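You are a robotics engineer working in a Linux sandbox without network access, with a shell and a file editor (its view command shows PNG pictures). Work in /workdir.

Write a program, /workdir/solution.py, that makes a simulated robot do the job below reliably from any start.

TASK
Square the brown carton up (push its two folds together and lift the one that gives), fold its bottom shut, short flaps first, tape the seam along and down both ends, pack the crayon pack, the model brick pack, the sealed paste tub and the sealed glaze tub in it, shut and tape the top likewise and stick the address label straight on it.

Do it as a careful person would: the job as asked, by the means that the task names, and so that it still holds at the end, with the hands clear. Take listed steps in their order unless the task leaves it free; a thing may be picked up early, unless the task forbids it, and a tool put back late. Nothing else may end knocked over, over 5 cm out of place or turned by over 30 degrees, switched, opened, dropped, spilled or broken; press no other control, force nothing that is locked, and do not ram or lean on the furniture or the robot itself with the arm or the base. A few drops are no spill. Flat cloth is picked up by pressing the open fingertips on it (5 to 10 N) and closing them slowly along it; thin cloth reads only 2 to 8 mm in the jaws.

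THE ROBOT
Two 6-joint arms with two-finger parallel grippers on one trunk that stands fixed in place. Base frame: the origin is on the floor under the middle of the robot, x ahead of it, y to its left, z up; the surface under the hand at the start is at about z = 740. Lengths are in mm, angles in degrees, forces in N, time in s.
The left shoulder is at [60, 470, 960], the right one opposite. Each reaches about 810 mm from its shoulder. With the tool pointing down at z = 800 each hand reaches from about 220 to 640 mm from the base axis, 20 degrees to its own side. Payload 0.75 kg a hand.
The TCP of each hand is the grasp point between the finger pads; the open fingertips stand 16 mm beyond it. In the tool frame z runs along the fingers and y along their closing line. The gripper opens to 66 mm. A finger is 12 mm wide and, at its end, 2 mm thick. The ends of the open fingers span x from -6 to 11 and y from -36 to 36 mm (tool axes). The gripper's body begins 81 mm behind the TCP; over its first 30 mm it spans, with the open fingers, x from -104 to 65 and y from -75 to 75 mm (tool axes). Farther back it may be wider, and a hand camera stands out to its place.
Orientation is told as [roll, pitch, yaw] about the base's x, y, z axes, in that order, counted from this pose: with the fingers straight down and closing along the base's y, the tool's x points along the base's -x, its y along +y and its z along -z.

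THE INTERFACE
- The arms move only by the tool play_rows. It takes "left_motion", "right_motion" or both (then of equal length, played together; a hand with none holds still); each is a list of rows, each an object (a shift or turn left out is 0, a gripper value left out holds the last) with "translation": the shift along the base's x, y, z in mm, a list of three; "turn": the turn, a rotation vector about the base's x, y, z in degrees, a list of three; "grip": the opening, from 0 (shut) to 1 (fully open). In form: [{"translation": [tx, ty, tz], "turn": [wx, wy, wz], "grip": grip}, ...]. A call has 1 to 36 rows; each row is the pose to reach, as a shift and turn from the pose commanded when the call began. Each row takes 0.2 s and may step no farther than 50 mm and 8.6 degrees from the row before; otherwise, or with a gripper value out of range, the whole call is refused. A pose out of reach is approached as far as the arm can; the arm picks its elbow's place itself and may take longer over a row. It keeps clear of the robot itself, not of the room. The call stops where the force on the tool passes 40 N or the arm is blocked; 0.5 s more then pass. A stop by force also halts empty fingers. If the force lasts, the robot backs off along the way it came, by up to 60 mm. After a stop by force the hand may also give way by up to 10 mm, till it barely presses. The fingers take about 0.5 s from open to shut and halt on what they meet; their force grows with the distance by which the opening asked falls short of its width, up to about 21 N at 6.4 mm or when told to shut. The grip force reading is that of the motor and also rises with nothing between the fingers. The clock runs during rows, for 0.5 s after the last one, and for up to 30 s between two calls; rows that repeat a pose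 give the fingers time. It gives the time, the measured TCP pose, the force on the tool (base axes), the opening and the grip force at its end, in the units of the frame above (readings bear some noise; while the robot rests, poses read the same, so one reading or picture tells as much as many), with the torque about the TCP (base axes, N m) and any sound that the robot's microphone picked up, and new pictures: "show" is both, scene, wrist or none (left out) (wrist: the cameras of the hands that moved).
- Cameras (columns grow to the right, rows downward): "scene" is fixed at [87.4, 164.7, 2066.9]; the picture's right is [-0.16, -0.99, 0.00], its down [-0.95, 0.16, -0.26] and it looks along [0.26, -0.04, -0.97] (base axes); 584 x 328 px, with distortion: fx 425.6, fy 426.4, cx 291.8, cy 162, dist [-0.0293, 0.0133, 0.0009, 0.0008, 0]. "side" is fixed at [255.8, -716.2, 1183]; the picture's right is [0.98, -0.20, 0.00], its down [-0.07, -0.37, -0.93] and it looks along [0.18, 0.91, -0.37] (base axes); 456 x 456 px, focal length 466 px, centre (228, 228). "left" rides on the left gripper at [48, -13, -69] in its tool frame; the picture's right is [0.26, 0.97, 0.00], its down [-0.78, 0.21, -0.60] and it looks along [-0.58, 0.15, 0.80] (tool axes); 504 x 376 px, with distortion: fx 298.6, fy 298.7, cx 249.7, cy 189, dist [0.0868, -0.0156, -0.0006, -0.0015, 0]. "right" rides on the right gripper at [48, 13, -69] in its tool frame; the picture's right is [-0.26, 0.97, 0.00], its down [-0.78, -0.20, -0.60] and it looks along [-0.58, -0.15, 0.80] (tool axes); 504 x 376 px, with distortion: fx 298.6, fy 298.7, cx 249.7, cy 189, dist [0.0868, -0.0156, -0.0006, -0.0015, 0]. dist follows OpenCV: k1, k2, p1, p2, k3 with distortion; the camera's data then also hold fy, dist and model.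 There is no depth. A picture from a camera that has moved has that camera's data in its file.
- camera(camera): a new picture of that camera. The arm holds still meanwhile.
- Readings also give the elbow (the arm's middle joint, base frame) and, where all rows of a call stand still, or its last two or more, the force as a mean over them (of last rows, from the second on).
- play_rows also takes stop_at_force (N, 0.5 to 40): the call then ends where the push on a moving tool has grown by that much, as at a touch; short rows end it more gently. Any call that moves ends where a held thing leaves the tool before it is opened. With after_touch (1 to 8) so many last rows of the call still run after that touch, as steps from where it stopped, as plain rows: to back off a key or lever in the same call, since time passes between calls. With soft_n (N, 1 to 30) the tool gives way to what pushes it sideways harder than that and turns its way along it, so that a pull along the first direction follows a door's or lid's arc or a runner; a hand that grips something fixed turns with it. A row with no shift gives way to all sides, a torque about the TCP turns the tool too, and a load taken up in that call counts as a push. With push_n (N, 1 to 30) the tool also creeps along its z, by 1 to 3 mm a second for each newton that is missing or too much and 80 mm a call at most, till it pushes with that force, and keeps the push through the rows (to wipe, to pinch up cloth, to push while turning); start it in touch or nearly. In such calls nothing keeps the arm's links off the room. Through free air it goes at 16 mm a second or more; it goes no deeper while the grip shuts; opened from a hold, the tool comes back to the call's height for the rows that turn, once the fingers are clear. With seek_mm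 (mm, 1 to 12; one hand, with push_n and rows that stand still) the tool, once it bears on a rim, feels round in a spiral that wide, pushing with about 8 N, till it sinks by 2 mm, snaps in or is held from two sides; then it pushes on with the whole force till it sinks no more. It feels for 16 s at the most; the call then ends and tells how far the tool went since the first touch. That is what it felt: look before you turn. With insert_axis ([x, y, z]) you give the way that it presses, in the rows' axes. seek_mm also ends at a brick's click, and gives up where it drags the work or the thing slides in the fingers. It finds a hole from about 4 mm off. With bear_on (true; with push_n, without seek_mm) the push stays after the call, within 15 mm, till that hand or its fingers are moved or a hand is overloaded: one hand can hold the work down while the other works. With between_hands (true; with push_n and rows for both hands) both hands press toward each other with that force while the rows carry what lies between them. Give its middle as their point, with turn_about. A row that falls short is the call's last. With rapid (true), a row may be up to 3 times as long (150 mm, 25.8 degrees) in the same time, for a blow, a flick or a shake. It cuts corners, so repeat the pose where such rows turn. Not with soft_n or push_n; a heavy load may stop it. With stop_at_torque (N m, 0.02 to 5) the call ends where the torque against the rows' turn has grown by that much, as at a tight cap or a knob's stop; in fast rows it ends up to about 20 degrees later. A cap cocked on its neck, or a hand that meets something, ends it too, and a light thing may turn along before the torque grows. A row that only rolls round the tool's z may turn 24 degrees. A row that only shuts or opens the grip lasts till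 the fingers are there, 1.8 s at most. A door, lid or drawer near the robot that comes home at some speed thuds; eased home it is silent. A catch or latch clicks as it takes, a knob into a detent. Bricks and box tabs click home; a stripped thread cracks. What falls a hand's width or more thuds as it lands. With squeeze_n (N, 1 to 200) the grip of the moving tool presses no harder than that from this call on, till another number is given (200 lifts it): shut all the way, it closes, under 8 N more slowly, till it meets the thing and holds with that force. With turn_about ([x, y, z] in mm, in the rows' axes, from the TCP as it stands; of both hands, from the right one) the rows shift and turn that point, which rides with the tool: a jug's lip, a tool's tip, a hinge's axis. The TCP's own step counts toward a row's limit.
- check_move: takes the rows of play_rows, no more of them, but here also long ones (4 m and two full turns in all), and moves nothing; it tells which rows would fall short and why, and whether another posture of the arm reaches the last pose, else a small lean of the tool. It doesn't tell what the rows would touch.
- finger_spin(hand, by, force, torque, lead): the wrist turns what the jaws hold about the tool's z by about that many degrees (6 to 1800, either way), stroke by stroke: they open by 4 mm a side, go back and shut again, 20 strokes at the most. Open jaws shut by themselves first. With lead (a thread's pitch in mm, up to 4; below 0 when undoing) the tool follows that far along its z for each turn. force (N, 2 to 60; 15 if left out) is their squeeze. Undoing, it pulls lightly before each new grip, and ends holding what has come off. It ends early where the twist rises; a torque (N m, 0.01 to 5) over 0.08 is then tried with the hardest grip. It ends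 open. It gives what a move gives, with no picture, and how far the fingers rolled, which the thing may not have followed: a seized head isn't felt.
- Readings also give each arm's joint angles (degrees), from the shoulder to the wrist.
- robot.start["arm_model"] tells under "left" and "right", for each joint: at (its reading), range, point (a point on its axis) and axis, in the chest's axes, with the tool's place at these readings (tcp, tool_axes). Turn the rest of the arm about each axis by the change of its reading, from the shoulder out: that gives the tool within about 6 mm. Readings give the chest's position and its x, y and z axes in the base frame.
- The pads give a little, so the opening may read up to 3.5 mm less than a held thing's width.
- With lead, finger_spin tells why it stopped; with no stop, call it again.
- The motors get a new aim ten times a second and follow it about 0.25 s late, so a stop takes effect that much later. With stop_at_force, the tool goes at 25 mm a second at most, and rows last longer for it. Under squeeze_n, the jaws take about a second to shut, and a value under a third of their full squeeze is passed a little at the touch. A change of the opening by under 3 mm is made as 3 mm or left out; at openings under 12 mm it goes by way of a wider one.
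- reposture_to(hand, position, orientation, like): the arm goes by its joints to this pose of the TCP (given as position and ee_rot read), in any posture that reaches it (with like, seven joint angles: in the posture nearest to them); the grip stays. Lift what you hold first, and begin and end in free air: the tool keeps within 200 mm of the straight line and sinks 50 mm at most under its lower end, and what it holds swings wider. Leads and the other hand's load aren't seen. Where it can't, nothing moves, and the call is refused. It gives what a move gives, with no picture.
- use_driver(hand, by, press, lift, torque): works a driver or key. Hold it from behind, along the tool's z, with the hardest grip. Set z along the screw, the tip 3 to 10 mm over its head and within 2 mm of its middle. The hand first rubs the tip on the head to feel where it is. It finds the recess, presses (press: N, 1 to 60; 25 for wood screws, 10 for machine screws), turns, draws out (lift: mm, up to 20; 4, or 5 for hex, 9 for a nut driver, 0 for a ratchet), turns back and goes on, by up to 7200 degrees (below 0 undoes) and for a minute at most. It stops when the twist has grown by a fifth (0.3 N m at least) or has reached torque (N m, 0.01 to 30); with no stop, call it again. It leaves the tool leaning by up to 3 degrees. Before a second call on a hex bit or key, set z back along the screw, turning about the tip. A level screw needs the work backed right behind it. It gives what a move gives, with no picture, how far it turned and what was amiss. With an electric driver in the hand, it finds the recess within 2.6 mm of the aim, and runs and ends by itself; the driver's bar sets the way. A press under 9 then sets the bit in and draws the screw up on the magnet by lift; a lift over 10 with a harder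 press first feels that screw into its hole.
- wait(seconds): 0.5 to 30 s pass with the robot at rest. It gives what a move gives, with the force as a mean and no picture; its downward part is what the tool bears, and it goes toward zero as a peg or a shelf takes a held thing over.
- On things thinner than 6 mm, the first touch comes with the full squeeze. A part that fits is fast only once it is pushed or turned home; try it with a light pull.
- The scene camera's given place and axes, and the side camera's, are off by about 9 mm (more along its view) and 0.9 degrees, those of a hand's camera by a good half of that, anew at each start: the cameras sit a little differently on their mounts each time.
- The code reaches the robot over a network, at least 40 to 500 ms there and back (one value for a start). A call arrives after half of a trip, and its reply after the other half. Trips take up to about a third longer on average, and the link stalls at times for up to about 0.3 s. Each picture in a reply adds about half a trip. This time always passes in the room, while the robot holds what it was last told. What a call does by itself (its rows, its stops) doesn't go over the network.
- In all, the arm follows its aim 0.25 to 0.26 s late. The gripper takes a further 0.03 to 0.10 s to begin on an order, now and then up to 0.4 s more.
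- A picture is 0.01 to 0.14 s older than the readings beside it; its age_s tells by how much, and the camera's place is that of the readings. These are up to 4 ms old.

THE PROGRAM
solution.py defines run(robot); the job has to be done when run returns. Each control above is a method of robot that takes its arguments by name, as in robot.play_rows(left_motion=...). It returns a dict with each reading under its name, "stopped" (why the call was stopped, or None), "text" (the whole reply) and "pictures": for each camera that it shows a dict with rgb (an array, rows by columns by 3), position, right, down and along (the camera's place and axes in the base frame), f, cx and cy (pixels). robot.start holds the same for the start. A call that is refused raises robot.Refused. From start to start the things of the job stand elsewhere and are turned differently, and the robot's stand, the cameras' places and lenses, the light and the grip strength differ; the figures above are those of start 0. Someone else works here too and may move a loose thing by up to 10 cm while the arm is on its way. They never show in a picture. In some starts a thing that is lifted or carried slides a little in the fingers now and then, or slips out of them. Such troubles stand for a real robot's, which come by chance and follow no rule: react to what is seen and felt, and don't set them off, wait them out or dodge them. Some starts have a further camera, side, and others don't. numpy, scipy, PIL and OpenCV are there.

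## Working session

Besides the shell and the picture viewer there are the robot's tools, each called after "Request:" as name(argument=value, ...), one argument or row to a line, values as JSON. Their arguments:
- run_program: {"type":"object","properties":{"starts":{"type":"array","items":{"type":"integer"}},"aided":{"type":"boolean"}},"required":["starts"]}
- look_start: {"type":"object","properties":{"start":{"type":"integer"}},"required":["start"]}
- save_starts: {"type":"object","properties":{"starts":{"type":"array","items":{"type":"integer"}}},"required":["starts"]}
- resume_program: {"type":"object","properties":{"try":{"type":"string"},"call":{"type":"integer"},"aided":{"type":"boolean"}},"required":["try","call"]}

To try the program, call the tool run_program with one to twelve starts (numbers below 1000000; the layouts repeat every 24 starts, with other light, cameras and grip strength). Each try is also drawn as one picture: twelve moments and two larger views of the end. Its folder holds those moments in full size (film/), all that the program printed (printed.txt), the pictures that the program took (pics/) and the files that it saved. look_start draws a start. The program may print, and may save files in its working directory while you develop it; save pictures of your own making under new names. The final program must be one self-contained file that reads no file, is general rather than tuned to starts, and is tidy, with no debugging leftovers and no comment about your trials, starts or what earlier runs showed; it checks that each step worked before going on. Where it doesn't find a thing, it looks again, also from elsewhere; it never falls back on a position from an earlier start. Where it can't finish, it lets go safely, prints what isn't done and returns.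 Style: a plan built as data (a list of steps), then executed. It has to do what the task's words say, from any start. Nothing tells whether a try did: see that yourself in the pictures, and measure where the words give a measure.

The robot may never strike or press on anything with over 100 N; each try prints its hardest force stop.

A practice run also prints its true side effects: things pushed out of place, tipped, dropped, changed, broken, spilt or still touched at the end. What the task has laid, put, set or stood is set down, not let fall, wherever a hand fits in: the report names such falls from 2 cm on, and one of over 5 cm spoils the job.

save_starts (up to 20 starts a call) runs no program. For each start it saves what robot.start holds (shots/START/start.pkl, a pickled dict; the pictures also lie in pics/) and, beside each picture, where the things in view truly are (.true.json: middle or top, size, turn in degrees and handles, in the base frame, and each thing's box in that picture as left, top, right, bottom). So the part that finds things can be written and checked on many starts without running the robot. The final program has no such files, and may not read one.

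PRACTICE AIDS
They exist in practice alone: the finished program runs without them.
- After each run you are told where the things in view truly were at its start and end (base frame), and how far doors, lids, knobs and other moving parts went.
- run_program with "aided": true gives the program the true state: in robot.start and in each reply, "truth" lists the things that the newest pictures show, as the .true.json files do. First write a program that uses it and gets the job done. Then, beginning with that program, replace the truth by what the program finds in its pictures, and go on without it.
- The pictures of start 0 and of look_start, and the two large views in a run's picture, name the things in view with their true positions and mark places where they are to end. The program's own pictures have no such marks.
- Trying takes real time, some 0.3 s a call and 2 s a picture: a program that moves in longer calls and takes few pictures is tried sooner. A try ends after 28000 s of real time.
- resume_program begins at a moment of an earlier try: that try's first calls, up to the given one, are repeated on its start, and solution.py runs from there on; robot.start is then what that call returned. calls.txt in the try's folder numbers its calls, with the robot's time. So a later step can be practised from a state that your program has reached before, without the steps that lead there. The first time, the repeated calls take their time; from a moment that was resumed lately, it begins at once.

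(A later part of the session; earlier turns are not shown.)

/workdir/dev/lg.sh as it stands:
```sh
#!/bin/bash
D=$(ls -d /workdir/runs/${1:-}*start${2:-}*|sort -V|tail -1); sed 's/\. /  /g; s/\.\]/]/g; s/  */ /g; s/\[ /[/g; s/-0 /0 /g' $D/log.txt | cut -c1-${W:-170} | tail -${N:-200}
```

```bash
cd /workdir; cat src/job.py
```

```text
from find import *

# ---------------------------------------------------------------- the steps of the job

NEAR_EDGE, FAR_EDGE = 330, 612
STANDING, UPRIGHT = TABLE + 50.6 + FLAP, TABLE + TOP
HANGING = STANDING + 22
WRIST_UP = A([0, 0, 0, -150, -50, 0])
# The height at which each thing is gripped, and its place in the carton: along, across, and turned by.
# The tall ones stand in the middle, clear of the short flaps' swing.
SPOTS = {'crayon pack': (20, 55, 5, 0), 'model brick pack': (30, -25, -31, 90), 'paste tub': (36, -25, 41, 0), 'glaze tub': (35, 32, -47, 0)}
SPARE = 14  # how much wider than a thing the jaws open
# A way to pack: its room in all and for the taking, the hand's pose on the thing's foot, and that foot where it stands and in the carton.
Way = namedtuple('Way', 'worth pick grip foot spot')


def upright(x, y, bearing, z):
    return Pose([x, y, z], rz(bearing))


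def lying(frame, opening):
    """The carton with its front wall on the table at frame."""
    carton = Carton(frame @ Pose(R=np.column_stack([Y, Z, X])), opening)
    return carton.at(carton.pose + (frame([0, 0, BOARD]) - carton.wall('front').p))


def under(carton):
    return Pose([*carton.wall('front').p[:2], TABLE], rz(bearing_of(carton.pose.R[:, 2])))


def on_side(pose):
    return Pose([pose.p[0], pose.p[1] + 20, TABLE + WIDTH / 2], rz(bearing_of(pose.R[:, 0]) - 9) @ rx(90))


def gun_in_hand(grip):
    """Its balls, its load and its roller, in the tool's axes."""
    gun = grip.inv()
    return np.column_stack([gun(GUN_BALLS[:, :3]), GUN_BALLS[:, 3]]), (.3, gun([-110, 35, 0])), gun.p


def choose(first, spread, margins, enough=12, count=260):
    """The place near first whose least margin is greatest, and that margin; margins yields them for a place."""
    worth, best = -np.inf, (first, -np.inf)
    for k, step in enumerate(np.random.default_rng(4).normal(size=(count, len(first))) * np.linspace(0, 1.3, count)[:, None] ** .6):
        place = best[0] + step * spread / 2 if k % 2 else first + step * spread
        least, cost = enough, np.linalg.norm((place - first) / spread)
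        for margin in margins(*place) if enough - cost > worth else [-np.inf]:
            least = min(least, margin)
            if least - cost <= worth:
                break
        else:
            worth, best = least - cost, (place, least)
    return best


class Job(Finder):
    def __init__(self, robot):
        super().__init__(robot)
        self.packed, self.grips = {}, {}
        self.sealed, self.gun_home = False, None

    def step(self, name, *arguments):
        getattr(self, name)(*arguments)

    def paths(self, frame, moves):
        paths = {arm: [(frame @ m.poses[k], m.gaps[k]) for m in moves if m.poses[k]] for k, arm in enumerate(self.arms)}
        return {arm: ([pose for pose, _ in paths[arm]], paths[arm][0][1]) for arm in (self.R, self.L) if paths[arm]}

    def approach(self, frame, moves, extra=()):
        for arm, (path, gap) in self.paths(frame, moves).items():
            if moves[0].poses[self.arms.index(arm)]:
                self.travel(arm, path, gap, extra)

    def perform(self, frame, moves):
        for move in moves:
            how = dict({'speed': 60}, **move.how)
            settle, firm = how.pop('settle', False), how.pop('firm', False)
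            paths = {arm: frame @ pose for arm, pose in zip(self.arms, move.poses) if pose}
            self.move(paths, forces={arm: frame.R @ f for arm, f in zip(self.arms, move.push) if f is not None},
                      grips={arm: gap for arm, gap in zip(self.arms, move.gaps) if gap is not None}, **how)
            if settle:
                self.settle(*paths)
            for arm in paths:
                arm.make_up(firm)

    def do(self, frame, moves, extra=()):
        self.approach(frame, moves, extra)
        self.perform(frame, moves[1:])

    def back_off(self, arm):
        """Back along the fingers, or straight up from pressing or with a load, as far as the arm can."""
        way = Z if arm.holds or arm.force[2] < -5 else -arm.target.R[:, 2]
        self.move({arm: arm.target}, forces={arm: NONE})
        for length in (65, 50, 35, 20):
            try:
                return self.move({arm: arm.target + length * way}, speed=50)
            except Unreachable:
                continue

    def pause(self, seconds):
        self.read(self.robot.wait(seconds=seconds))

    def ease(self, frame, moves, carried=None, without=None):
        """How well the arms can make these moves: the least room of the joints (degrees) or clearance (2 mm)."""
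        least = np.inf
        blocks = self.obstacles(without)
        for arm, (path, gap) in self.paths(frame, moves).items():
            tracks = postures(arm, path, False)
            if not tracks:
                return -50
            track = max(tracks, key=lambda t: min(map(room, t)))
            own, arm.carried = arm.carried, arm.carried if carried is None else A(carried).reshape(-1, 4)
            space, things = Space(arm, blocks), Space(arm, blocks[len(self.room):])
            clearance = min(*(space.clearance(q, False) for q in track), *(things.clearance_of(pose, gap or 0) for pose in path))
            bends, elbow = track[:, 4] * np.sign(track[0, 4]), track[:, 2].min()
            least = min(least, *map(room, track), bends.min(), clearance / 2 + 2, elbow - 58 if without else elbow / 2 - 10)
            arm.carried = own
        return least

    def leeway(self, *cartons):
        """How far they keep from the other things, on the same scale."""
        points = np.vstack([block.rim() for blocks in self.things.values() for block in blocks])
        gaps = [block.distance(points) for carton in cartons for block in carton.blocks().values()]
        return (min(gaps) if min(gaps) > 3 else min(carton.footprint.distance(points) for carton in cartons)) / 2 + 2

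    # ---- squaring up

    def line_up(self):
        """Drags the flat carton to where both hands can work on it."""
        def margins(x, y, yaw):
            frame = Pose([x, y, TABLE], rz(yaw))
            yield frame([-126.6, -25, 0])[0] - NEAR_EDGE + 6
            yield farthest - lying(frame, 2).corners[:, 0].max() + 12
            yield self.leeway(lying(frame, 2), lying(frame, 110))
            yield self.ease(frame, sum(crack_moves(), []))
            yield self.ease(Pose(), hook_moves(lying(frame, 55)))

        if self.carton.opening > 40:
            return
        farthest = max(FAR_EDGE, self.carton.corners[:, 0].max())
        for attempt in range(4):
            now = under(self.see_carton(spread=(5, 5, 2), opening=1))
            (x, y, yaw), least = choose(A([max(now.p[0], 472), now.p[1], 0]), [12, 18, 4], margins, 10)
            if min(margins(*now.p[:2], bearing_of(now.R[:, 0]))) > max(least - 2 - attempt, min(3, least - 1 - attempt / 2)):
                return
            start, goal = (frame @ Pose([0, -75, 0]) for frame in (now, Pose([x, y, TABLE], rz(yaw))))
            ways = [[start.toward(goal, share) + bow * np.sin(share * np.pi) * Y for share in (.15, .3, .5, .75, 1)] for bow in (0, 12, -12, 25, -25)]
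            way = max(ways, key=lambda way: min(8, self.leeway(*(lying(frame @ Pose([0, 75, 0]), 2) for frame in way[:-1]))))
            self.do(start, [press_flat(90), press_flat(6, settle=True), press_flat(0, speed=20), press_flat(0, 8)])
            for frame in way:
                self.perform(frame, [press_flat(0, 8, speed=40, spin=12)])
            self.perform(goal, [press_flat(6, speed=30), press_flat(70)])
            self.carton = lying(goal @ Pose([0, 75, 0]), 2)
        raise Failed('the flat carton does not get to a good place')

    def open_up(self):
        if self.carton.opening > 40:
            return
        frame = under(self.carton)
        crack, widen, leave = crack_moves()
        self.do(frame, crack)
        flat, views = self.carton, [self.overview(), self.view(self.R)]
        fits = [self.fit_carton(views, flat.opened(a), [5, 8, 3], 5) for a in (4, 26)]
        self.note('crack', *[(round(c.opening), round(f.found), f.shown) for c, f in fits])
        if best_fit(fits)[0].opening < 15:
            raise Failed('the fold has not given')
        self.perform(frame, widen + leave)
        self.carton = self.carton.opened(55)
        if self.see_carton(opening=10).opening < 40:
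            raise Failed('the carton has not opened')

    def take_up(self):
        """The right hand takes the carton by a long bottom flap and holds it bottom up."""
        R, carton = self.R, self.carton
        if carton.pose.R[2, 2] > .5:
            self.do(Pose(), carry_moves(carton, carton.pose)[0])
        else:
            self.do(Pose(), hook_moves(carton))
            carton = carton.at(R.target @ pinch(carton.flap('back', 'bottom'), 33, 0).inv() @ carton.pose).turned_over()
        self.carton, held = carton, R.target.inv() @ carton.pose
        points = held(carton.pose.inv()(carton.hull.rim(45)))
        R.take('carton', np.column_stack([points, [4] * len(points)]))
        self.check_hold(R, BOARD)
        self.move({R: R.target + 40 * Z})
        self.carton = carton.at(R.target @ held)
        self.go(R, R.ik((self.shearing_place() + 25 * Z) @ held.inv()))
        R.take('carton')
        self.carton = carton.at(R.pose @ held)
        self.check_hold(R, BOARD)
        self.see_carton(spread=(8, 8, 4, 8, 3, 3), opening=6)

    def shearing_place(self):
        def margins(x, y):
            frame = upright(x, y, 90, HANGING)
            yield self.leeway(Carton(frame, opening), Carton(frame, 45))
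            yield self.ease(frame, sum(shear_moves(opening, wall), []), ())
            yield x - NEAR_EDGE - 70

        opening, wall = self.carton.opening, self.carton.wall('front').inv() @ self.R.target
        return upright(*choose(A([420, -75]), [15, 25], margins)[0], 90, HANGING)

    def bring_held(self, goal, **how):
        self.move({self.R: goal @ self.carton.pose.inv() @ self.R.target}, **how)
        self.carton = self.carton.at(goal)

    def square_up(self):
        """Shears the hanging carton beyond square until it stays square, and stands it where it is to be shut."""
        self.take_up()
        frame = self.shearing_place()
        for _ in range(4):
            self.bring_held(frame, speed=40)
            push, back = shear_moves(self.carton.opening, self.carton.wall('front').inv() @ self.R.target)
            self.do(frame, push)
            self.pause(14)
            self.perform(frame, back)
            self.carton = Carton(frame)
            if self.see_carton(spread=(6, 6, 3, 5, 2, 2), opening=6).opening < 93:
                break
        self.park(self.L)
        self.set_carton_down(self.working_place(STANDING)[0])
        if abs(self.see_carton(opening=4).opening - 90) > 4:
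            raise Failed('the carton is not square')

    def set_carton_down(self, place):
        R = self.R
        self.bring_held(upright(*place, HANGING), speed=60)
        self.settle(R)
        self.bring_held(upright(*place, STANDING), speed=25)
        R.take(None)
        self.grip({R: 30})
        self.back_off(R)

    # ---- shutting and taping the end that is up

    def elbow_room(self, frame):
        """How far the end of the gun's handle keeps from the left arm while that holds the carton."""
        tracks = postures(self.L, [frame @ corner_moves()[0][-1].poses[0]])
        ends = A([(frame @ move.poses[1] @ GUN_GRIP.inv())(GUN_BALLS[-1, :3]) for move in tape_moves(GUN_GRIP)[5]])
        points, radii = balls(self.L, tracks[0][0], 0) if tracks else (ends, 0)
        return (np.linalg.norm(points - ends[:, None], axis=2) - radii).min() - GUN_BALLS[-1, 3]

    def work_margins(self, x, y, bearing, z):
        frame = upright(x, y, bearing, z)
        yield self.leeway(self.carton.at(frame)) - 4
        yield self.elbow_room(upright(x, y, bearing - 2.5, z)) / 3 + 2
        yield self.ease(frame, short_moves()) + 3
        yield self.ease(frame, sum(tape_moves(GUN_GRIP), []), gun_in_hand(GUN_GRIP)[0], 'tape gun')
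        yield self.ease(frame, long_moves(-16 * (z < STANDING - 20)) + sum(seam_moves(), [])) + 3
        yield self.ease(frame, crease_moves())
        yield self.ease(frame, sum(corner_moves(), []))
        if frame.p[2] > UPRIGHT + 20:
            yield self.ease(Pose(), tumble_moves(self.carton.at(frame), on_side(frame), *TO_SIDE))

    def work_margin(self):
        pose = self.carton.pose
        return min(self.work_margins(*pose.p[:2], bearing_of(pose.R[:, 0]), pose.p[2]))

    def carry(self, goal):
        """Sets the carton at goal, by a long flap that stands up or else between both hands; tells whether there was room to."""
        ways = [sum(carry_moves(self.carton, goal, *grip), []) for grip in (('front', 33, 180), ('back', -30, 0)) if abs(self.carton.angles(grip[:1])) < 25]
        ways = [(min(4, self.ease(Pose(), moves)), moves) for moves in ways + [tumble_moves(self.carton, goal, *LEVEL)]]
        ease, moves = max(ways, key=lambda way: way[0])
        if ease > 2:
            self.do(Pose(), moves)
            self.carton = self.carton.at(goal)
        return ease > 2

    def working_place(self, z):
        return choose(A([412, -127, 114.5]), [12, 16, 3], lambda *place: self.work_margins(*place, z), 8)

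    def bring_to_work(self):
        if self.carton.pose.p[2] > UPRIGHT + 20 and self.carton.angles(SHORT).min() < 48 and abs(self.carton.opening - 90) > 4:
            self.square_up()
        place, least = self.working_place(self.carton.pose.p[2])
        for attempt in range(4):
            margin = self.work_margin()
            if margin > min(least - 2, 4) - attempt:
                return
            if self.carry(upright(*place, self.carton.pose.p[2])):
                self.see_carton(LONG)
            elif margin > 0:
                return
            else:
                self.stand_long_flaps()
        raise Failed('the carton does not get to a good place')

    def stand_long_flaps(self):
        """Gets them upright or a little outward, clear of the short ones' way."""
        peaks = A([30.0, 30.0])
        for _ in range(5):
            angles = self.carton.angles(LONG)[::-1]
            if angles.max() > 3:
                self.do(self.carton.pose, each(*(spread_moves(a, min(a - 8, -30)) for a in angles)))
                self.carton.set(LONG, -12)
            elif angles.min() < -16:
                self.do(self.carton.pose, each(*(raise_moves(a, peak if a < -12 else a + 20) for a, peak in zip(angles, peaks))))
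                self.carton.set(LONG, -10)
                peaks += 6
            else:
                return
            self.see_carton(LONG)
        raise Failed('the long flaps do not stand up')

    def fold_short_flaps(self):
        for _ in range(4):
            angles = self.carton.angles(SHORT)
            if angles.min() > 85:
                return
            if angles.min() < 48:
                self.do(self.carton.pose, short_moves(max(0, angles.min() - 10)))
< truncated lines 311-340 >
...           return Pose((self.places['tape gun'] @ GUN_GRIP).p + height * Z, path[0].R)

        self.go(R, R.ik(hand(75), WRIST_UP), 56)
        self.settle(R)
        self.places['tape gun'] = self.confirm('tape gun', R)
        path = self.gun_path(self.places['tape gun'], GUN_GRIP)
        self.move({R: hand(12)}, speed=60)
        self.settle(R)
        self.move({R: hand(0)}, speed=25)
        self.grip({R: 0}, hold=5)
        if not 15 < R.gap < 27:
            raise Failed('the hand has missed the handle')
        self.gun_home = self.gun_home or self.places['tape gun']
        del self.things['tape gun']
        self.hold_gun(GUN_GRIP)
        self.move({R: path}, speed=60)
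        self.check_hold(R, 21)

    def hold_gun(self, grip):
        self.grips['tape gun'] = grip
        self.R.take('tape gun', *gun_in_hand(grip))

    def measure_gun(self):
        grip, fit = self.gun_grip(self.grips['tape gun'])
        if fit.share < .3:
            raise Failed('the gun does not show in the hand')
        self.hold_gun(grip)
        stages = tape_moves(grip)
        if not postures(self.R, self.paths(self.carton.pose, sum(stages, []))[self.R][0], False):
            raise Failed('the gun has turned too far in the hand')
        return stages

    def roller(self):
        """Where the readings put its middle, from the middle of the carton's top."""
        return self.carton.pose.inv()(self.R.pose(self.R.point)) - TOP * Z

    def perform_until(self, moves, done):
        return any(self.perform(self.carton.pose, [move]) or done() for move in moves)

    def tape(self):
        frame = self.carton.pose
        stages = tape_moves(self.grips['tape gun'])
        self.approach(frame, sum(stages, []))
        self.perform(frame, self.measure_gun()[0][1:2])
        near, up, over, first, second, down, cut, away = self.measure_gun()
        self.taped = None
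        self.perform(frame, near[2:] + up)
        wall = self.roller()[0]
        if not self.perform_until(over, lambda: self.roller()[0] > wall + 6) or self.perform_until(first, lambda: self.roller()[2] < 2):
            raise Failed('the roller has not got onto the top')
        hold, leave = corner_moves()
        self.perform(frame, seam_moves()[1])
        self.do(frame, hold)
        if self.perform_until(second, lambda: self.roller()[2] < 0 or abs(self.roller()[1]) > 14):
            raise Failed('the roller has left the seam')
        self.perform(frame, down)
        self.perform_until(cut, lambda: 'snap' in self.sounds)
        self.perform(frame, away[:1] + leave)
        self.park(self.L)
        self.perform(frame, away[1:])

    def put_back(self, name):
        arm, pose = next(arm for arm in self.arms if arm.holds == name), self.gun_home if name == 'tape gun' else self.places[name]
        path = self.gun_path(pose, self.grips[name])[::-1] if name == 'tape gun' else [pose @ self.grips[name] + z * Z for z in (80, 25, 0)]
        self.travel(arm, path)
        self.move({arm: path[1:]}, speed=30)
        if arm.gap < 1 and name != 'label':
            raise Failed(f'the {name} has left the hand')
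        arm.take(None)
        self.grip({arm: min(66, arm.gap + 30)})
        self.move({arm: arm.target + 100 * Z})
        self.know(name, pose)

    def tidy_gun(self):
        """Brings a gun that has been dropped back to its place."""
        if any(A(self.places['tape gun'].apart(self.gun_home)) > [20, 12]):
            self.fetch_gun()
            self.put_back('tape gun')
        self.gun_home = None

    def see_tape(self):
        """Notes whether tape holds the flaps, and whether it seals them: all along the seam and down both ends."""
        frame = self.see_carton(LONG).pose
        stations = [frame @ Pose([along, 0, TOP]) for along in range(-104, 105, 16)]
        stations += [frame @ Pose([end * LENGTH / 2, 0, TOP - down], ry(end * 90)) for end in (-1, 1) for down in (12, 22, 32)]
        covers = []
        for aside in (0, 25, -25):
            for arm in self.arms:
                end = frame([-arm.side * LENGTH / 2, 0, TOP - 10])
                covers.append(list(self.tape_cover(self.look(arm, end, bearing_of(end - frame.p) + aside, 45, 260), stations)))
            best = [max((c for c in column if c is not None), default=None) for column in zip(*covers)]
            self.note('tape', [None if b is None else round(b, 2) for b in best])
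            if None not in best and min(best) > .25:
                break
        covered = [cover is None or cover > .25 for cover in best]
        self.taped = bool(sum(covered[:-6]) > 4 and self.carton.angles(LONG).max() > 70)
        if self.taped:
            self.carton.set(WALLS, 90)
        self.sealed = self.taped and all(covered)

    def check_tape(self):
        self.see_tape()
        if not self.sealed:
            raise Failed('the tape does not cover the seam and both ends')

    # ---- turning over and packing

    def tumble(self, goal, how):
        moves = tumble_moves(self.carton, goal, *how)
        self.approach(Pose(), moves)
        self.perform(Pose(), moves[1:3])
        held = self.R.target.inv() @ self.carton.pose
        try:
            self.perform(Pose(), moves[3:-1])
        finally:
            self.carton = self.carton.at(self.R.target @ held)
        self.carton = self.carton.at(goal)
        self.perform(Pose(), moves[-1:])

    def packing_place(self):
        def margins(x, y, bearing):
            frame = upright(x, y, bearing, UPRIGHT)
            yield self.leeway(Carton(frame))
            yield Carton(frame).hull.distance(grippers) / 2 + 2
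            yield self.ease(frame, spread_moves(0, -115) + [one(LEFT, tip_at([-22, -25, -35], DOWN @ rz(90)))]) + 2
            if self.taped:
                yield self.ease(Pose(), tumble_moves(self.carton, frame @ Pose(R=rx(180)), *TO_BOTTOM))

        grippers = np.vstack([self.places[name]([[0, y, 100] for y in (-78, 0, 78)]) for name in ITEMS if 'pack' in name])
        return upright(*choose(A([375, -8, 95]), [8, 10, 3], margins)[0], UPRIGHT)

    def turn_over(self):
        if self.taped and self.carton.pose.R[2, 2] > .5:
            self.tumble(on_side(self.carton.pose), TO_SIDE)
            self.see_carton()
        if self.taped and self.carton.pose.R[2, 2] > -.5:
            self.tumble(self.packing_place() @ Pose(R=rx(180)), TO_BOTTOM)
        if self.taped:
            self.carton, self.taped, self.sealed = self.carton.turned_over(), False, False
        self.see_carton(WALLS)
        place = self.packing_place()
        if any(A(self.carton.pose.apart(place)) > [30, 10]) and self.carry(place):
            self.see_carton(WALLS)

    def spread_long_flaps(self):
        for _ in range(3):
            angles = self.carton.angles(LONG)[::-1]
            if angles.max() < -52:
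                return
            self.do(self.carton.pose, each(*(spread_moves(a, -115) for a in angles)))
            self.carton.set(LONG, -66)
            self.see_carton(LONG)
        raise Failed('the long flaps do not stay spread')

    def ways_to_pack(self, name):
        """Finds the thing, and gives the ways of gripping it, the one that leaves most room first."""
        (length, width, thickness), (height, *place, yaw) = THINGS[name].size, SPOTS[name]
        turns, middle = [Pose(R=rz(a)) for a in range(0, 360, 180 if length > width else 15)], Pose(thickness / 2 * Z)
        pose = self.find(name)
        del self.things[name]
        feet = [(pose @ t @ Pose(R=rx(lean)) @ middle.inv(), abs(lean)) for t in turns for lean in ((0, -9, 9, -16, 16) if length > width else (0,))]
        packed = [block for other, pose in self.packed.items() for block in THINGS[other].blocks(self.carton.pose @ pose)]
        space, inside, ways = self.space(self.L, width + 10), Space(self.L, packed + [self.carton.blocks()[wall] for wall in WALLS]), []

        def worth(*path):
            tracks = postures(self.L, path, False)
            return max([min(*map(room, t), t[:, 2].min() - 18, *(space.clearance(q, False) for q in t)) for t in tracks], default=-99)

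        for pitch in (-24, -18, -9, 0, 9, 18):
            for along in np.unique(np.linspace(width - length, length - width, 5) / 2):
                grip = tip_at([along, 0, height], ry(pitch) @ DOWN) @ Pose([0, 0, 10])
                picks = [(min(worth(hand @ Pose([0, 0, -70]), hand), space.clearance_of(hand, width + SPARE) + 3, 12) - lean / 3, foot)
                         for foot, lean in feet for hand in [foot @ grip]]
                puts = [(min(worth(hand + 135 * Z, hand + 60 * Z, hand), inside.clearance_of(hand, width) + 6, 12), spot)
                        for spot in (Pose([*place, FLOOR], rz(yaw)) @ t for t in turns) for hand in [self.carton.pose @ spot @ grip]]
                (pick, foot), (put, spot) = (max(choices, key=lambda choice: choice[0]) for choices in (picks, puts))
                ways.append(Way(min(pick, put) + max(pick, put) / 5 - abs(along) * .05 - abs(pitch) * .03, pick, grip, foot, spot))
        self.know(name, pose)
        return sorted(ways, key=lambda way: -way.worth)

    def take_item(self, name, way):
        L, (length, width, height), grip = self.L, THINGS[name].size, way.grip
        self.note('packing', way.worth, way.pick, turn_of(grip.R @ DOWN), grip.p, 'lean', np.degrees(np.arccos(min(1, way.foot.R[2, 2]))))
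        self.travel(L, [way.foot @ grip @ Pose([0, 0, -back]) for back in (58, 0)], width + SPARE)
        self.settle(L)
        foot = self.confirm(name, L) @ self.places[name].inv() @ way.foot
        self.move({L: foot @ grip @ Pose([0, 0, grip([2.8, 0, 16])[2] - height - 7])})
        self.settle(L)
        self.move({L: foot @ grip}, speed=40)
        self.grip({L: 0}, hold=5)
        middles = grip.inv()([[x, 0, height / 2] for x in np.linspace(width - length, length - width, 3) / 2])
        self.places[name], self.grips[name] = foot @ Pose(height / 2 * Z), grip + -height / 2 * Z
        L.take(name, np.column_stack([middles, [np.hypot(width, height) / 2] * 3]), (.1, middles[1]))
        del self.things[name]
        self.check_hold(L, width)

    def draw_out(self, name, way):
        """Sets it a little farther from the label's feeder."""
        L = self.L
        self.take_item(name, way)
        shift = 28 * unit((self.places[name].p - self.things['label'][0].pose.p) * [1, 1, 0])
        self.move({L: [L.target + 8 * Z, L.target + 8 * Z + shift, L.target + Z + shift]}, speed=30)
        L.take(None)
        self.grip({L: L.gap + SPARE})
        self.move({L: L.target @ Pose([0, 0, -70])}, speed=60)
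        self.know(name, self.places[name] + shift)

    def pack(self, name):
        if name in self.grips and self.note_packed(name):
            return
        L, width, ways = self.L, THINGS[name].size[1], self.ways_to_pack(name)
        if Space(L, self.things['label']).clearance_of(ways[0].foot @ ways[0].grip, width + SPARE) < 4:
            self.draw_out(name, max(ways, key=lambda way: way.pick))
            ways = self.ways_to_pack(name)
        if ways[0].worth < -4:
            raise Failed(f'there is no room to pack the {name}')
        self.take_item(name, ways[0])
        self.move({L: L.target @ Pose([0, 0, -70])}, speed=60)
        self.check_hold(L, width)
        hand = self.carton.pose @ ways[0].spot @ ways[0].grip
        self.travel(L, [hand + 135 * Z, hand])
        self.check_hold(L, width)
        self.move({L: hand + 45 * Z}, speed=60)
        self.settle(L)
        self.move({L: hand + -Z}, speed=30, persist=0)
        L.take(None)
        self.grip({L: width + 6})
        self.move({L: hand + 135 * Z}, speed=60)
        self.see_carton()
        if not self.note_packed(name):
            raise Failed(f'the {name} is not in the carton')

    def note_packed(self, name):
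        pose = self.see_in_carton(name)
        if pose:
            self.packed[name] = pose
        return pose

    def check_hold(self, arm, width):
        if not max(.8, width - 6) < arm.gap < width + 3:
            raise Failed(f'the {arm.holds} is not in the hand')

    # ---- the label

    def peel_label(self):
        if self.L.holds:
            return
        reach, pull = peel_moves()
        frame = self.find('label')
        self.approach(frame, reach + pull)
        self.settle(self.L)
        self.confirm('label', self.L)
        self.perform(frame, reach[1:] + pull)
        self.grips['label'] = reach[-1].poses[0]
        self.L.take('label', LABEL_BALLS)

    def stick_label(self):
        L, frame = self.L, self.see_carton().pose
        self.do(frame, label_moves()[0][:2])
        slip, fit = self.label_slip(self.look(self.R, L.pose([0, -10, 60]), bearing_of(-frame.R[:, 0]), 45, 300))
        if fit.share < .5:
            L.take(None)
            raise Failed('the label is not in the hand')
        lay, pin, press = label_moves(slip)
        self.perform(frame, lay[1:])
        L.take(None)
        self.do(frame, pin)
        self.park(L)
        self.perform(frame, press)

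    def check_label(self):
        frame = self.see_carton().pose
        view = self.look(self.R, frame([0, LABEL_SIDE, TOP]), rise=75, distance=280)
        pose, _ = STUCK_LABEL.spot(view, frame.p, 110, Pose((frame.p[2] + TOP) * Z))
        pose, fit = STUCK_LABEL.fit([view], pose, [4, 4, 4])
        pose = frame.inv() @ pose
        self.note('label', pose.p, wrap(bearing_of(pose.R[:, 0]), 180), fit.share)
        if fit.share < .5 or abs(wrap(bearing_of(pose.R[:, 0]), 180)) > 6 or abs(pose.p[1]) > 44:
            raise Failed('the label does not lie straight on the top')

    # ---- after a mishap

    def withdraw(self, arm):
        """Out of whatever the hand is at, with what it means to hold."""
        if arm.holds != 'label' and arm.gap < 1 or arm.holds == 'carton' and arm.gap > 7:
            arm.take(None)
        if arm.holds == 'carton':
            return self.set_carton_down([*self.carton.pose.p[:2], 90])
        if not arm.holds and 1 < arm.gap < 40:
            self.grip({arm: min(66, arm.gap + 30)}, forces={arm: NONE})
        if arm.force.any() or self.carton and self.carton.hull.distance(balls(arm, arm.goal, arm.gap)[0]) < 30:
            self.back_off(arm)

    def clear_hands(self, keep=()):
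        for arm in (self.R, self.L):
            self.withdraw(arm)
        self.park()
        for arm in self.arms:
            if arm.holds and arm.holds not in keep:
                self.put_back(arm.holds)
        self.park()

    def recover(self):
        self.clear_hands(keep=['label'])
        if self.gun_home and 'tape gun' not in self.things:
            self.find('tape gun')
        if self.carton and any(A(self.carton.pose.apart(self.carton.resting().pose)) > [6, 4]):
            self.see_fallen_carton()
        if self.taped is None:
            self.see_tape()
        elif self.carton:
            self.see_carton(WALLS if self.carton.pose.R[2, 2] > .5 else (), opening=10)
```

```bash
cd /workdir; cat src/moves.py; sed -n 305,345p src/job.py; cat src/plan.py
```

```text
from world import *

# ---------------------------------------------------------------- the manoeuvres, as lists of moves in the frame of what they work on


class Move:
    """Poses, forces and openings for the left and the right hand; None leaves one as it is."""

    def __init__(self, poses, push=(None, None), gaps=(None, None), **how):
        self.poses, self.push, self.gaps, self.how = poses, push, gaps, how


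def one(side, pose, push=None, gap=None, **how):
    return Move(*[(None, value) if side > 0 else (value, None) for value in (pose, push, gap)], **how)


def both(pose, push=None, gap=None, right=None, **how):
    """The left hand's move, and the same turned half round for the right hand."""
    return Move((pose, Pose(R=rz(180)) @ (right or pose)), (push, None if push is None else rz(180) @ push), (gap, gap), **how)


def each(left, right):
    """The left hand's part of some moves, together with the right hand's part of others."""
    return [Move((a.poses[0], b.poses[1]), (a.push[0], b.push[1]), a.gaps, **a.how) for a, b in zip(left, right)]


def cos(angle):
    return np.cos(np.radians(angle))


def stride(first, last, most):
    return np.linspace(first, last, int(abs(last - first) / most) + 2)[1:]


LEFT, RIGHT, NONE, SQUARE = -1, 1, np.zeros(3), Carton(Pose())


def on_flap(wall, angle, out, reach):
    return SQUARE.flap(wall, 'top', angle)([0, out, reach])


def into_flap(wall, angle):
    return -SQUARE.flap(wall, 'top', angle).R[:, 1]


def finger_at(place, R, toward, gap, x=2.8):
    """The pose that brings the end of one finger, the one on the side toward, to this place."""
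    return tip_at(place, R, x, np.sign(R[:, 1] @ toward) * gap / 2)


def press_flat(height, force=0.0, **how):
    """Frame: on the table under the flat carton's middle, x toward its top flaps."""
    hands = [tip_at([-35, y, z + height], tilt(bearing, 12), 7.7) for y, z, bearing in ((125, 9, -45), (-125, 12.4, 45))]
    return Move(hands, (-force * Z,) * 2, (50, 50), **how)


def crack_moves():
    """Frame: on the table under the middle of the lying front wall. One hand pins that wall's flap, the other lifts the fold."""
    def pin(inward, z, lean=38):
        return finger_at([inward - 126.6, -25, z], tilt(-10, lean, 90), -Z, 5.6)

    def fold(opening, inward, under):
        return finger_at(A([-100, -110, BOARD]) + rx(-opening) @ [0, inward - 146.6, -under], tilt(65, 35, 90), -Z, 71.6)

    crack = [Move((pin(-8, 90), fold(2, -12, 3.3) + 90 * Z), gaps=(0, 66)),
             Move((pin(-8, 20), fold(2, -12, 3.3) + 15 * Z)),
             Move((pin(-8, 5), fold(2, -10, 1)), speed=25, settle=True), one(RIGHT, fold(2, -10, 7), speed=15),
             one(LEFT, pin(3, 4.5), speed=15), one(LEFT, pin(3, 2), -15 * Z, speed=15, hold=1),
             one(RIGHT, fold(2, 12, 7.5), speed=15)]
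    crack += [one(RIGHT, fold(a, 15, 7.5), speed=25) for a in (6, 12, 20, 30)]
    widen = [one(LEFT, pin(12, 2, 48), -12 * Z, speed=20), one(LEFT, pin(12, 2, 48), -28 * Z, hold=1)]
    widen += [one(RIGHT, fold(a, 20, 5), speed=45) for a in range(40, 111, 10)] + [one(RIGHT, fold(110, 20, 5), hold=10)]
    widen += [one(RIGHT, fold(a, 20, 5)) for a in (95, 80, 65, 58)]
    leave = [one(LEFT, pin(8, 8, 48), NONE), one(LEFT, pin(-30, 20, 45)), one(RIGHT, fold(48, 10, 8), speed=30)]
    leave += [one(RIGHT, fold(40, -15, 15)), one(RIGHT, fold(35, -30, 15) + [-15, 0, 45])]
    return crack, widen, leave


def pinch(flap, lean, roll):
    return flap @ Pose([0, 0, FLAP - 15], ry(180 + lean) @ rz(roll))


def hook_moves(carton):
    """World frame. Takes the lying carton by its upper bottom flap, rocking it up on the far ends of its flaps."""
    pivot, axis = Pose(carton.flap('front', 'top')([0, BOARD / 2, FLAP])), carton.pose.R[:, 0]
    grips = {a: pivot @ Pose(R=turn(axis * a)) @ pivot.inv() @ pinch(carton.flap('back', 'bottom'), 33, 0) for a in range(0, 29, 7)}
    path = [Pose(grip.p, grips[28].R) + 15 * (1 - a / 28) * Z for a, grip in grips.items()]
    moves = [one(RIGHT, path[0] @ Pose([0, 0, -50]), gap=60), one(RIGHT, path[0], speed=50)]
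    return moves + [one(RIGHT, pose, gap=gap) for pose, gap in zip(path[1:], (52, 44, 36, 30))] + [one(RIGHT, path[-1], gap=0, hold=4)]


def shear_moves(opening, held):
    """Frame: the middle of the hanging carton, which stays there; held is the right hand's pose on the far wall."""
    def hands(angle, out):
        carton = Carton(Pose(), angle)
        push = tip_at(carton.flap('left', 'top', 3)([0, out, 30]), tilt(180 + .8 * max(0, 70 - angle), 30, 180))
        return push, carton.wall('front') @ held

    start = [Move((hands(opening, 35)[0], None), gaps=(0, None)), Move((hands(opening, 12)[0], None))]
    push = [Move(hands(angle, 4)) for angle in stride(opening, 30, 12)]
    back = [Move(hands(angle, 4 if angle < 90 else 12)) for angle in stride(30, 90, 12)]
    return start + push, back + [Move((hands(90, 45)[0] + 30 * Z, None))]


def carry_moves(carton, goal, wall='front', lean=33, roll=180):
    """World frame. Its stages: take the carton by a long flap, bring it to goal, let go."""
    start, end = (pinch(c.flap(wall, 'top'), lean, roll) for c in (carton, carton.at(goal)))
    take = [one(RIGHT, start @ Pose([0, 0, -45]), gap=30), one(RIGHT, start, speed=50, settle=True), one(RIGHT, start, gap=0, hold=4)]
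    bring = [one(RIGHT, start + 3 * Z), one(RIGHT, end + 3 * Z, speed=50), one(RIGHT, end, settle=True)]
    return take, bring, [one(RIGHT, end, gap=30, hold=3), one(RIGHT, end @ Pose([0, 0, -50]))]


def short_moves(start=0.0):
    def at(angle, out=4):
        return tip_at(on_flap('left', angle, out, 60 if angle < 80 else 52), tilt(180, 22, 180))

    moves = [both(at(start, 30), gap=60), both(at(start, 14), settle=True)]
    moves += [both(at(a), 7 * into_flap('left', a), speed=50) for a in stride(start + 5, 115, 20)]
    return moves + [both(at(70), NONE, speed=50), both(at(45, 8)), both(at(40, 8) + 25 * Z)]


def crease_moves():
    """Each hand straddles an end wall and squeezes its flap flat against it, so that the flap stays down afterwards."""
    def at(depth, gap, **how):
        hands = [finger_at(on_flap('left', 0, BOARD / 2, -depth), tilt(180, 24, roll), X, 16) for roll in (-90, 90)]
        return both(hands[0], None, gap, hands[1], **how)

    squeeze = [at(37, gap, hold=2) for gap in (46, 34, 24)] + [at(37, 16, hold=18), at(37, 60, hold=3)]
    return [at(-70, 60), at(-35, 60, settle=True), at(37, 60, speed=30)] + squeeze + [at(-80, 60)]


def on_long_flap(angle, out, reach):
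    return tip_at(on_flap('back', angle, out, reach) + np.interp(angle, (0, 20, 45, 90), (-13, -18, -12, 12)) * X, tilt(180, 42 + 4 * cos(angle), -25 * cos(angle) ** 3))


def long_moves(start=0.0):
    moves = [both(on_long_flap(start, 18, 74), gap=0), both(on_long_flap(start, 14, 68), settle=True)]
    moves += [both(on_long_flap(a, 9 * cos(a) + 1, 62 - a / 11), min(3 + k, 7) * into_flap('back', a), speed=40, firm=True)
              for k, a in enumerate(np.linspace(start, 90, 11)[1:])]
    return moves + [both(on_long_flap(91, 1, 52), -16 * Z, hold=10)]


def seam_moves():
    """While the right hand keeps the far flap down, the left one opens astride the seam; and later it leaves."""
    def astride(gap, z, roll=0):
        return finger_at(on_flap('back', 90, BOARD / 2, 42) + [24 + gap * .7, 0, z], tilt(180, 38 - gap / 5, roll), Y, gap + 3, 7.7)

    hold = [one(LEFT, astride(gap, 4, 20), -4 * Z - gap / 28 * Y, gap, speed=30, hold=1) for gap in (0, 22, 44, 66)]
    hold += [one(LEFT, astride(66, 0), push, speed=20, hold=1) for push in (-6 * Z - 2 * Y, -12 * Z - Y, -24 * Z)]
    hold += [one(RIGHT, Pose(R=rz(180)) @ on_long_flap(91, 1, 52) + [-45, 0, 40], NONE)]
    return hold, [one(LEFT, astride(66, 40) + 10 * X, NONE, speed=40)]


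def corner_moves():
    """The left hand holds the carton down beside the gun's lane."""
    def at(z, back=0):
        return tip_at([68, -59, TOP + z], tilt(138, 65, 20), 7.7) @ Pose([0, 0, -back])

    hold = [one(LEFT, at(25, 70), gap=0), one(LEFT, at(12), settle=True), one(LEFT, at(0), -14 * Z, speed=20), one(LEFT, at(0), -26 * Z, hold=1)]
    return hold, [one(LEFT, at(25, 60), NONE, speed=40)]


GUN_GRIP = tip_at([-175, 33.5, -5], ry(2) @ DOWN @ rz(180))
GUN_BALLS = A([(0, 0, z, 14) for z in (-18, 0, 18)] + [(-14, 22, z, 9) for z in (-20, 0, 20)] + [(-45, 12, 0, 30)]
              + [(*point, 32) for point in ring(30, 0, ROLL, 6)] + [(a, 33.5, 0, 19) for a in (-180, -215, -250, -280)], float)
END, DROP = LENGTH / 2 + 12, -46


def tipping(gun, grip):
    """Held level, the gun would swing down between the fingers; so it is rolled onto its edge, head on the table, and then lifted."""
    edge, swing = Pose([0, -12, -29]), min(0, -4 - bearing_of(gun.R[:, 0]))
    path = [gun @ edge @ Pose(R=rz(swing * u) @ ry(8 * u) @ rx(56 * u)) @ edge.inv() @ grip for u in np.linspace(0, 1, 29)]
    return path + [path[-1] + 80 * Z]


def roll(grip, along, z, lean, push=None, steer=0, **how):
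    """The roller's middle to a place on the seam's line, with the handle leaning ahead by lean."""
    gun = Pose([along, 0, TOP + z], rx(steer) @ ry(lean) @ np.column_stack([-Z, -X, Y]))
    return one(RIGHT, gun @ grip, push, **how)


def tape_moves(grip):
    """Its stages: near the first end, up that, over its edge, along the top in two parts, down the second end, the cut, and away."""
    near = [roll(grip, -175, 30, -45), roll(grip, -160, 18, -55, settle=True), roll(grip, -END - 14, DROP, -55, settle=True)]
    up = [roll(grip, -END, DROP, -55, force * X, speed=15, hold=2) for force in (0, 3, 5, 7)]
    up += [roll(grip, -END, z, lean, 7 * X, speed=20) for z, lean in ((-37, -57), (-27, -60), (-16, -63), (-6, -66))]
    over = [roll(grip, -END, z, -66, 6.5 * X, speed=15) for z in range(2, 56, 5)]
    onto = [roll(grip, -118, 13, -45, 4 * X, speed=15), roll(grip, -112, 12, -25, 3 * X - 5 * Z, speed=15)]
    top = [roll(grip, along, 12, lean, X - force * Z, speed=25) for along, lean, force in
           ((-108, -5, 12), (-98, 1, 17), (-70, 1, 18), (-30, 8, 20), (20, 10, 20), (60, 12, 20), (90, 16, 18))]
    down = [roll(grip, 106, 12, 30, X - 9 * Z, speed=25), roll(grip, END - 2, 10, 38, X - 2 * Z, speed=15)]
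    down += [roll(grip, END + 7, z, lean, NONE, speed=20) for z, lean in ((0, 48), (-3, 63), (-6, 78))]
    down += [roll(grip, END, -6, 78, -force * X, speed=15, hold=1) for force in (3, 7)]
    down += [roll(grip, END, z, lean, -7 * X, steer, speed=20, spin=12) for z, lean, steer in ((-20, 78, 2), (-34, 77, 4), (DROP, 76, 6))]
    cut = [roll(grip, END + 2, DROP, lean, -3 * X, max(0, lean - 50) / 4, speed=20, spin=10) for lean in (60, 50, 44, 38, 32, 26)]
    away = [roll(grip, END + 25, DROP + 5, 30, NONE, speed=30), roll(grip, END + 25, 30, 30), roll(grip, 0, 80, 0)]
    return near, up, over, onto + top[:3], top[3:], down, cut, away


# Where the fingers clamp the carton's ends (across and up), how far the hands are rolled to stay above the other things, and the force.
TO_SIDE, TO_BOTTOM, LEVEL = ((43, 0), 0, 10), ((45, -70), -20, 8), ((0, 34), 0, 12)


def tumble_moves(carton, goal, hold, roll, press):
    """World frame. Both hands clamp the end walls at hold and bring the carton to goal, by a quarter turn about its long axis at most.

    The fingertips only grip while they point nearly straight at the card."""
    up = unit((carton.pose.R[2] + goal.R[2]) * [0, 1, 1])
    way = -1 if up[1] < -.5 else 1
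    up, hold = rx(way * roll) @ up, (way * hold[0], hold[1])

    def clamp(pose, out=0, force=0, **how):
        hands = []
        for end in (1, -1):
            R = axes(-end * X * cos(9) - up * cos(81), np.cross(up, X))
            hands.append(pose @ tip_at([end * (LENGTH / 2 + out), *hold], R @ rz(180 * (R[:, 0] @ up > 0)), 7.7))
        return Move(hands, (-force * pose.R[:, 0], force * pose.R[:, 0]), (50, 50), **how)

    middle = Pose([0, *hold])
    poses = [(carton.pose @ middle).toward(goal @ middle, share) @ middle.inv() for share in np.linspace(0, 1, 7)]
    poses = [pose + max(0, TABLE + 11 - carton.at(pose).corners[:, 2].min()) * Z for pose in poses]
    moves = [clamp(carton.pose, 25), clamp(carton.pose, 3, settle=True), clamp(carton.pose, 0, press, speed=20)]
    return moves + [clamp(pose, 0, press) for pose in poses] + [clamp(goal + -Z, 0, press, speed=25), clamp(goal, 25, speed=30)]


def spread_moves(start, peak):
    def at(angle, inward=0, reach=62):
        return tip_at(on_flap('back', angle, -4.5 - inward, reach) + 15 * X, tilt(180, 30))

    moves = [both(at(start, 12, 100), gap=0), both(at(start, 12), settle=True)]
    moves += [both(at(a), -6 * into_flap('back', a), speed=40) for a in np.linspace(start, peak, 9)[1:]]
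    eased = at(max(peak, -65), 14) if peak < -65 else at(start, 12)
    return moves + [both(at(peak), hold=15), both(eased, NONE, speed=40), both(eased + 80 * Z)]


def raise_moves(start, peak):
    def at(angle, out=0, up=0):
        R = tilt(180, 36)
        return finger_at(on_flap('back', angle, BOARD / 2, FLAP) + [20 + max(angle, 0) / 2.5, out, up] + 12 * R[:, 2], R, Y, 44)

    moves = [both(at(start, 9, 45), gap=44), both(at(start, 9), settle=True), both(at(start), speed=20)]
    moves += [both(at(a), -6 * Y, speed=40) for a in np.linspace(start, peak, 8)[1:]]
    return moves + [both(at(peak - 35), NONE, speed=40), both(at(peak - 35, 0, 50))]


def peel_moves():
    """Frame: the label's middle on its feeder, x toward the feeder's back."""
    def at(inward, z=0, tip=75):
        return tip_at([inward - 57, 0, z], tilt(0, tip, 90))

    reach = [one(LEFT, at(-45, 70), gap=30), one(LEFT, at(-30, 3)), one(LEFT, at(-8), settle=True), one(LEFT, at(17), speed=25, settle=True), one(LEFT, at(17), gap=0, hold=4)]
    return reach, [one(LEFT, at(0, 6), speed=15), one(LEFT, at(-30, 15), speed=20), one(LEFT, at(-100, 60), speed=40), one(LEFT, at(-100, 150, 65), speed=40)]


LABEL_BALLS = A([(x, y, z, 12) for x in (-26, 2, 30) for y, z in ((0, 30), (-5, 60), (-14, 90), (-22, 105))], float)
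LABEL_SIDE = 36


def label_moves(slip=Pose()):
    """The left hand lays the label along the near flap; the right one pins its free end, then presses it on all over."""
    def laying(along, z):
        return tip_at([along, LABEL_SIDE, TOP + z], tilt(180, 65, 90)) @ slip.inv()

    def dab(along, z, push=None, **how):
        return one(RIGHT, tip_at([along, LABEL_SIDE, TOP + z], tilt(0, 22), 7.7), push, **how)

    lay = [one(LEFT, laying(18, 110)), one(LEFT, laying(18, 85), settle=True)]
    lay += [one(LEFT, laying(*at), speed=25) for at in ((18, 62), (26, 45), (36, 25), (40, 10), (40, 4))]
    pin = [dab(-42, 50, gap=40), dab(-42, 10, settle=True), dab(-42, 0, speed=15), dab(-42, 0, -8 * Z, hold=2)]
    pin += [one(LEFT, laying(40, 7), gap=8, hold=3), one(LEFT, laying(62, 8), speed=15), one(LEFT, laying(110, 12), speed=30), one(LEFT, laying(170, 60))]
    press = [dab(-42, 12, NONE, speed=30)]
    for along in (-21, 0, 22, 46):
        press += [dab(along, 8), dab(along, 0, -8 * Z, speed=15, hold=2), dab(along, 12, NONE, speed=30)]
    return lay, pin, press + [dab(20, 80)]
        for _ in range(4):
            angles = self.carton.angles(SHORT)
            if angles.min() > 85:
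                return
            if angles.min() < 48:
                self.do(self.carton.pose, short_moves(max(0, angles.min() - 10)))
                self.carton.set(SHORT, 68)
            else:
                self.do(self.carton.pose, crease_moves())
                self.carton.set(SHORT, 93)
            self.see_carton(WALLS)
        raise Failed('the short flaps do not stay down')

    def fold_long_flaps(self):
        """It ends with the left hand holding both down."""
        carton = self.carton
        far, near = carton.angles(LONG) - 2
        self.do(carton.pose, each(long_moves(near), long_moves(far)))
        carton.set(WALLS, 90)
        self.perform(carton.pose, seam_moves()[0])
        if self.see_carton(LONG, (6, 6, 3)).angles(LONG).min() < 82:
            raise Failed('the long flaps do not stay down')
        self.carton.set(LONG, 90)
        if self.work_margin() < -1:
            raise Failed('the carton has moved out of good reach')

    def gun_path(self, gun, grip):
        """From where the hand is on the lying gun till that is lifted, as far as the wrist can follow."""
        return [pose for pose in tipping(gun, grip) if all(-173 < self.R.ik(pose + z * Z, WRIST_UP)[3] < -90 for z in (0, 100))]

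    def fetch_gun(self):
        R = self.R
        path = self.gun_path(self.find('tape gun'), GUN_GRIP)

        def hand(height):
            return Pose((self.places['tape gun'] @ GUN_GRIP).p + height * Z, path[0].R)

        self.go(R, R.ik(hand(75), WRIST_UP), 56)
        self.settle(R)
        self.places['tape gun'] = self.confirm('tape gun', R)
        path = self.gun_path(self.places['tape gun'], GUN_GRIP)
from job import *

# ---------------------------------------------------------------- the plan

# A stage is tried again from its first step, unless the job's named attribute tells that it is done after all.
Stage = namedtuple('Stage', 'what steps unless needed', defaults=('', True))


def shut_and_tape(end):
    return [Stage(f'fold the short {end} flaps', [('stand_long_flaps',), ('bring_to_work',), ('stand_long_flaps',), ('fold_short_flaps',)]),
            Stage(f'shut and tape the {end}', [('bring_to_work',), ('fold_long_flaps',), ('fetch_gun',), ('tape',), ('put_back', 'tape gun'),
                                               ('check_tape',)], unless='sealed'),
            Stage('leave the tape gun in its place', [('tidy_gun',)], needed=False)]


PLAN = [Stage('get ready', [('calibrate',), ('survey',)]),
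        Stage('square the carton up', [('line_up',), ('open_up',), ('square_up',)]),
        *shut_and_tape('bottom'),
        Stage('turn the carton over', [('turn_over',), ('spread_long_flaps',)]),
        *[Stage(f'pack the {name}', [('pack', name)]) for name in ITEMS],
        *shut_and_tape('top'),
        Stage('stick the label on', [('peel_label',), ('stick_label',)]),
        Stage('get the label straight', [('check_label',)], needed=False),
        Stage('clear the hands', [('park',)])]
TRIES = 4


def attempt(job, steps):
    """Works through some steps, and tells whether all of them succeeded."""
    for name, *arguments in steps:
        try:
            job.step(name, *arguments)
        except (Failed, job.robot.Refused) as trouble:
            print(f'{name}: {trouble}')
            return False
    return True


def achieve(job, stage):
    return attempt(job, stage.steps) or any(
        attempt(job, [('recover',)]) and (getattr(job, stage.unless, False) or attempt(job, stage.steps)) for _ in range(TRIES))


def carry_out(job, plan):
    undone = []
    for stage in plan:
        if any(earlier.needed for earlier in undone):
            undone.append(stage)
        elif not achieve(job, stage):
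            undone.append(stage)
            any(attempt(job, [('clear_hands',)]) for _ in range(TRIES))
    print('Not done: ' + '; '.join(stage.what for stage in undone) if undone else 'The carton is packed, taped and labelled.')


def run(robot):
    carry_out(Job(robot), PLAN)
```

```bash
cd /workdir; cat dev/an_len.py; cat dev/an_wall2.py; cat dev/sol.sh; cat dev/sum.sh; ls; ls runs | tail -20
```

```text
import sys; sys.path.insert(0,'/workdir/dev')
import os; os.chdir('/workdir/tmp')
from harness import *
import glob
for run in sorted(sum((glob.glob('/workdir/runs/%s_start*'%r) for r in sys.argv[1:]),[])):
    L=open(run+'/log.txt').read().splitlines(); marks=[(l.split()[0],int(re.search(r'@(\d+)',l)[1])) for l in L if re.match(r'(\d+|None) \w+.*@',l)]
    files=sorted(glob.glob(run+'/v*.pkl')); out=[]
    for (k,a),(_,b) in zip(marks,marks[1:]):
        if k not in('14','31'): continue
        best={}
        fs=[f for f in files if a<=int(f[-9:-5])<=b and f[-5]!='s']
        for f in fs[2:]:
            v=load(f); frame=v.d['carton'].pose if hasattr(v,'d') else pickle.load(open(f,'rb'))['carton'].pose
            for end in(-1,1):
                downs=np.arange(8,75,1.); c=list(Finder.tape_cover(None,v,[frame@Pose([end*LENGTH/2,0,TOP-d],ry(end*90)) for d in downs]))
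                if None not in c[:50]: best.setdefault(end,next((d for d,x in zip(downs,c) if x is None or x<.45),99))
        out.append('%s:%s'%(k,[int(best.get(e,-1)) for e in(-1,1)]))
    g=[t for t in (pickle.load(open(f,'rb'))['truth'].get('red tape gun') for f in files[::6]+files[-6:]) if t and t['centre'][2]<772]
    print(run[-12:],*out,'gun',A(g[-1]['centre'])-g[0]['centre'],g[0]['yaw'],g[-1]['yaw'])
import sys; sys.path.insert(0,'/workdir/dev')
import os; os.chdir('/workdir/tmp')
from harness import *
import glob
for run in sys.argv[1:]:
    run='/workdir/runs/'+run; L=open(run+'/log.txt').read().splitlines(); T=np.loadtxt(run+'/track.txt')
    marks=[(l.split()[0],int(re.search(r'@(\d+)',l)[1])) for l in L if re.match(r'(\d+|None) \w+.*@',l)]
    heard={int(l.split()[0]):l.split(':')[1] for l in L if re.match(r' +\d+ heard',l)}
    for (k,a),(_,e) in zip(marks,marks[1:]):
        if k not in('12','29') or not glob.glob(run+'/s%d_%d.pkl'%(int(k)+1,e)): continue
        b=pickle.load(open(run+'/s%d_%d.pkl'%(int(k)+1,e),'rb')); R=b.R; F=b.carton.pose.inv(); G=b.grips['tape gun'].inv(); print(run[-12:],k,*[l.strip()[:70] for l in L if re.match(r' +grip (\d+)',l) and a<int(l.split()[1])<e][-1:])
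        for t in T[(T[:,0]>a)&(T[:,0]<=e)&(T[:,1]==1)]:
            W,M=(F@R.fk(q)@G for q in(t[3:9],t[3:9]+t[9:15])); lean=lambda P:np.degrees(np.arctan2(-P.R[0,0],-P.R[2,0]))
            if W.p[0]>80 and W.p[0]<140: print('  ',int(t[0]),(W.p-TOP*Z).round(),'%.0f'%lean(W),'read',(M.p-TOP*Z).round(),'%.0f'%lean(M),'J1 %.1f J6 %.1f'%(t[9],t[14]),heard.get(int(t[0]),''))
#!/bin/bash
# sol.sh last [state-run next]
cd /workdir; ST=None
if [ -n "$2" ]; then F=$(ls runs/$2/s$(printf %02d $3)_*.pkl | tail -1); ST="'/workdir/$F'"; echo $F; fi
cat > solution.py <<EE
import sys; sys.path.insert(0,'/workdir/dev')
from harness import *
def run(robot): drive(robot,$ST,$1,[$4],'$5'.split(),${P:-6})
EE
#!/bin/bash
# sum.sh run [pattern]: the noteworthy lines of each start
for D in $(ls -d /workdir/runs/$1*start*); do s=${D##*start}; echo "== $s"
W=${W:-170} N=9999 /workdir/dev/lg.sh $1 $s | awk '/^[0-9]+ [a-z_]+ /{k=$1} {print k":"$0}' | grep -vE "STOP.*left the tool" | grep -E "FAILED|leant|STOP|BAD|MOVED|REFUSED${2:+|$2}" | sed 's/: */:/; s/Failed(//; s/ err \[/ e[/'; done
dev
log.txt
m.png
m2.png
pics
runs
shots
solution.py
src
start0
tmp
118_start277
118_start280
118_start281
118_start282
119_start281
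120_start277
121_start288
121_start292
121_start295
121_start299
121_start300
121_start302
122_start288
123_start297
123_start307
123_start308
123_start309
123_start310
123_start311
123_start312
```

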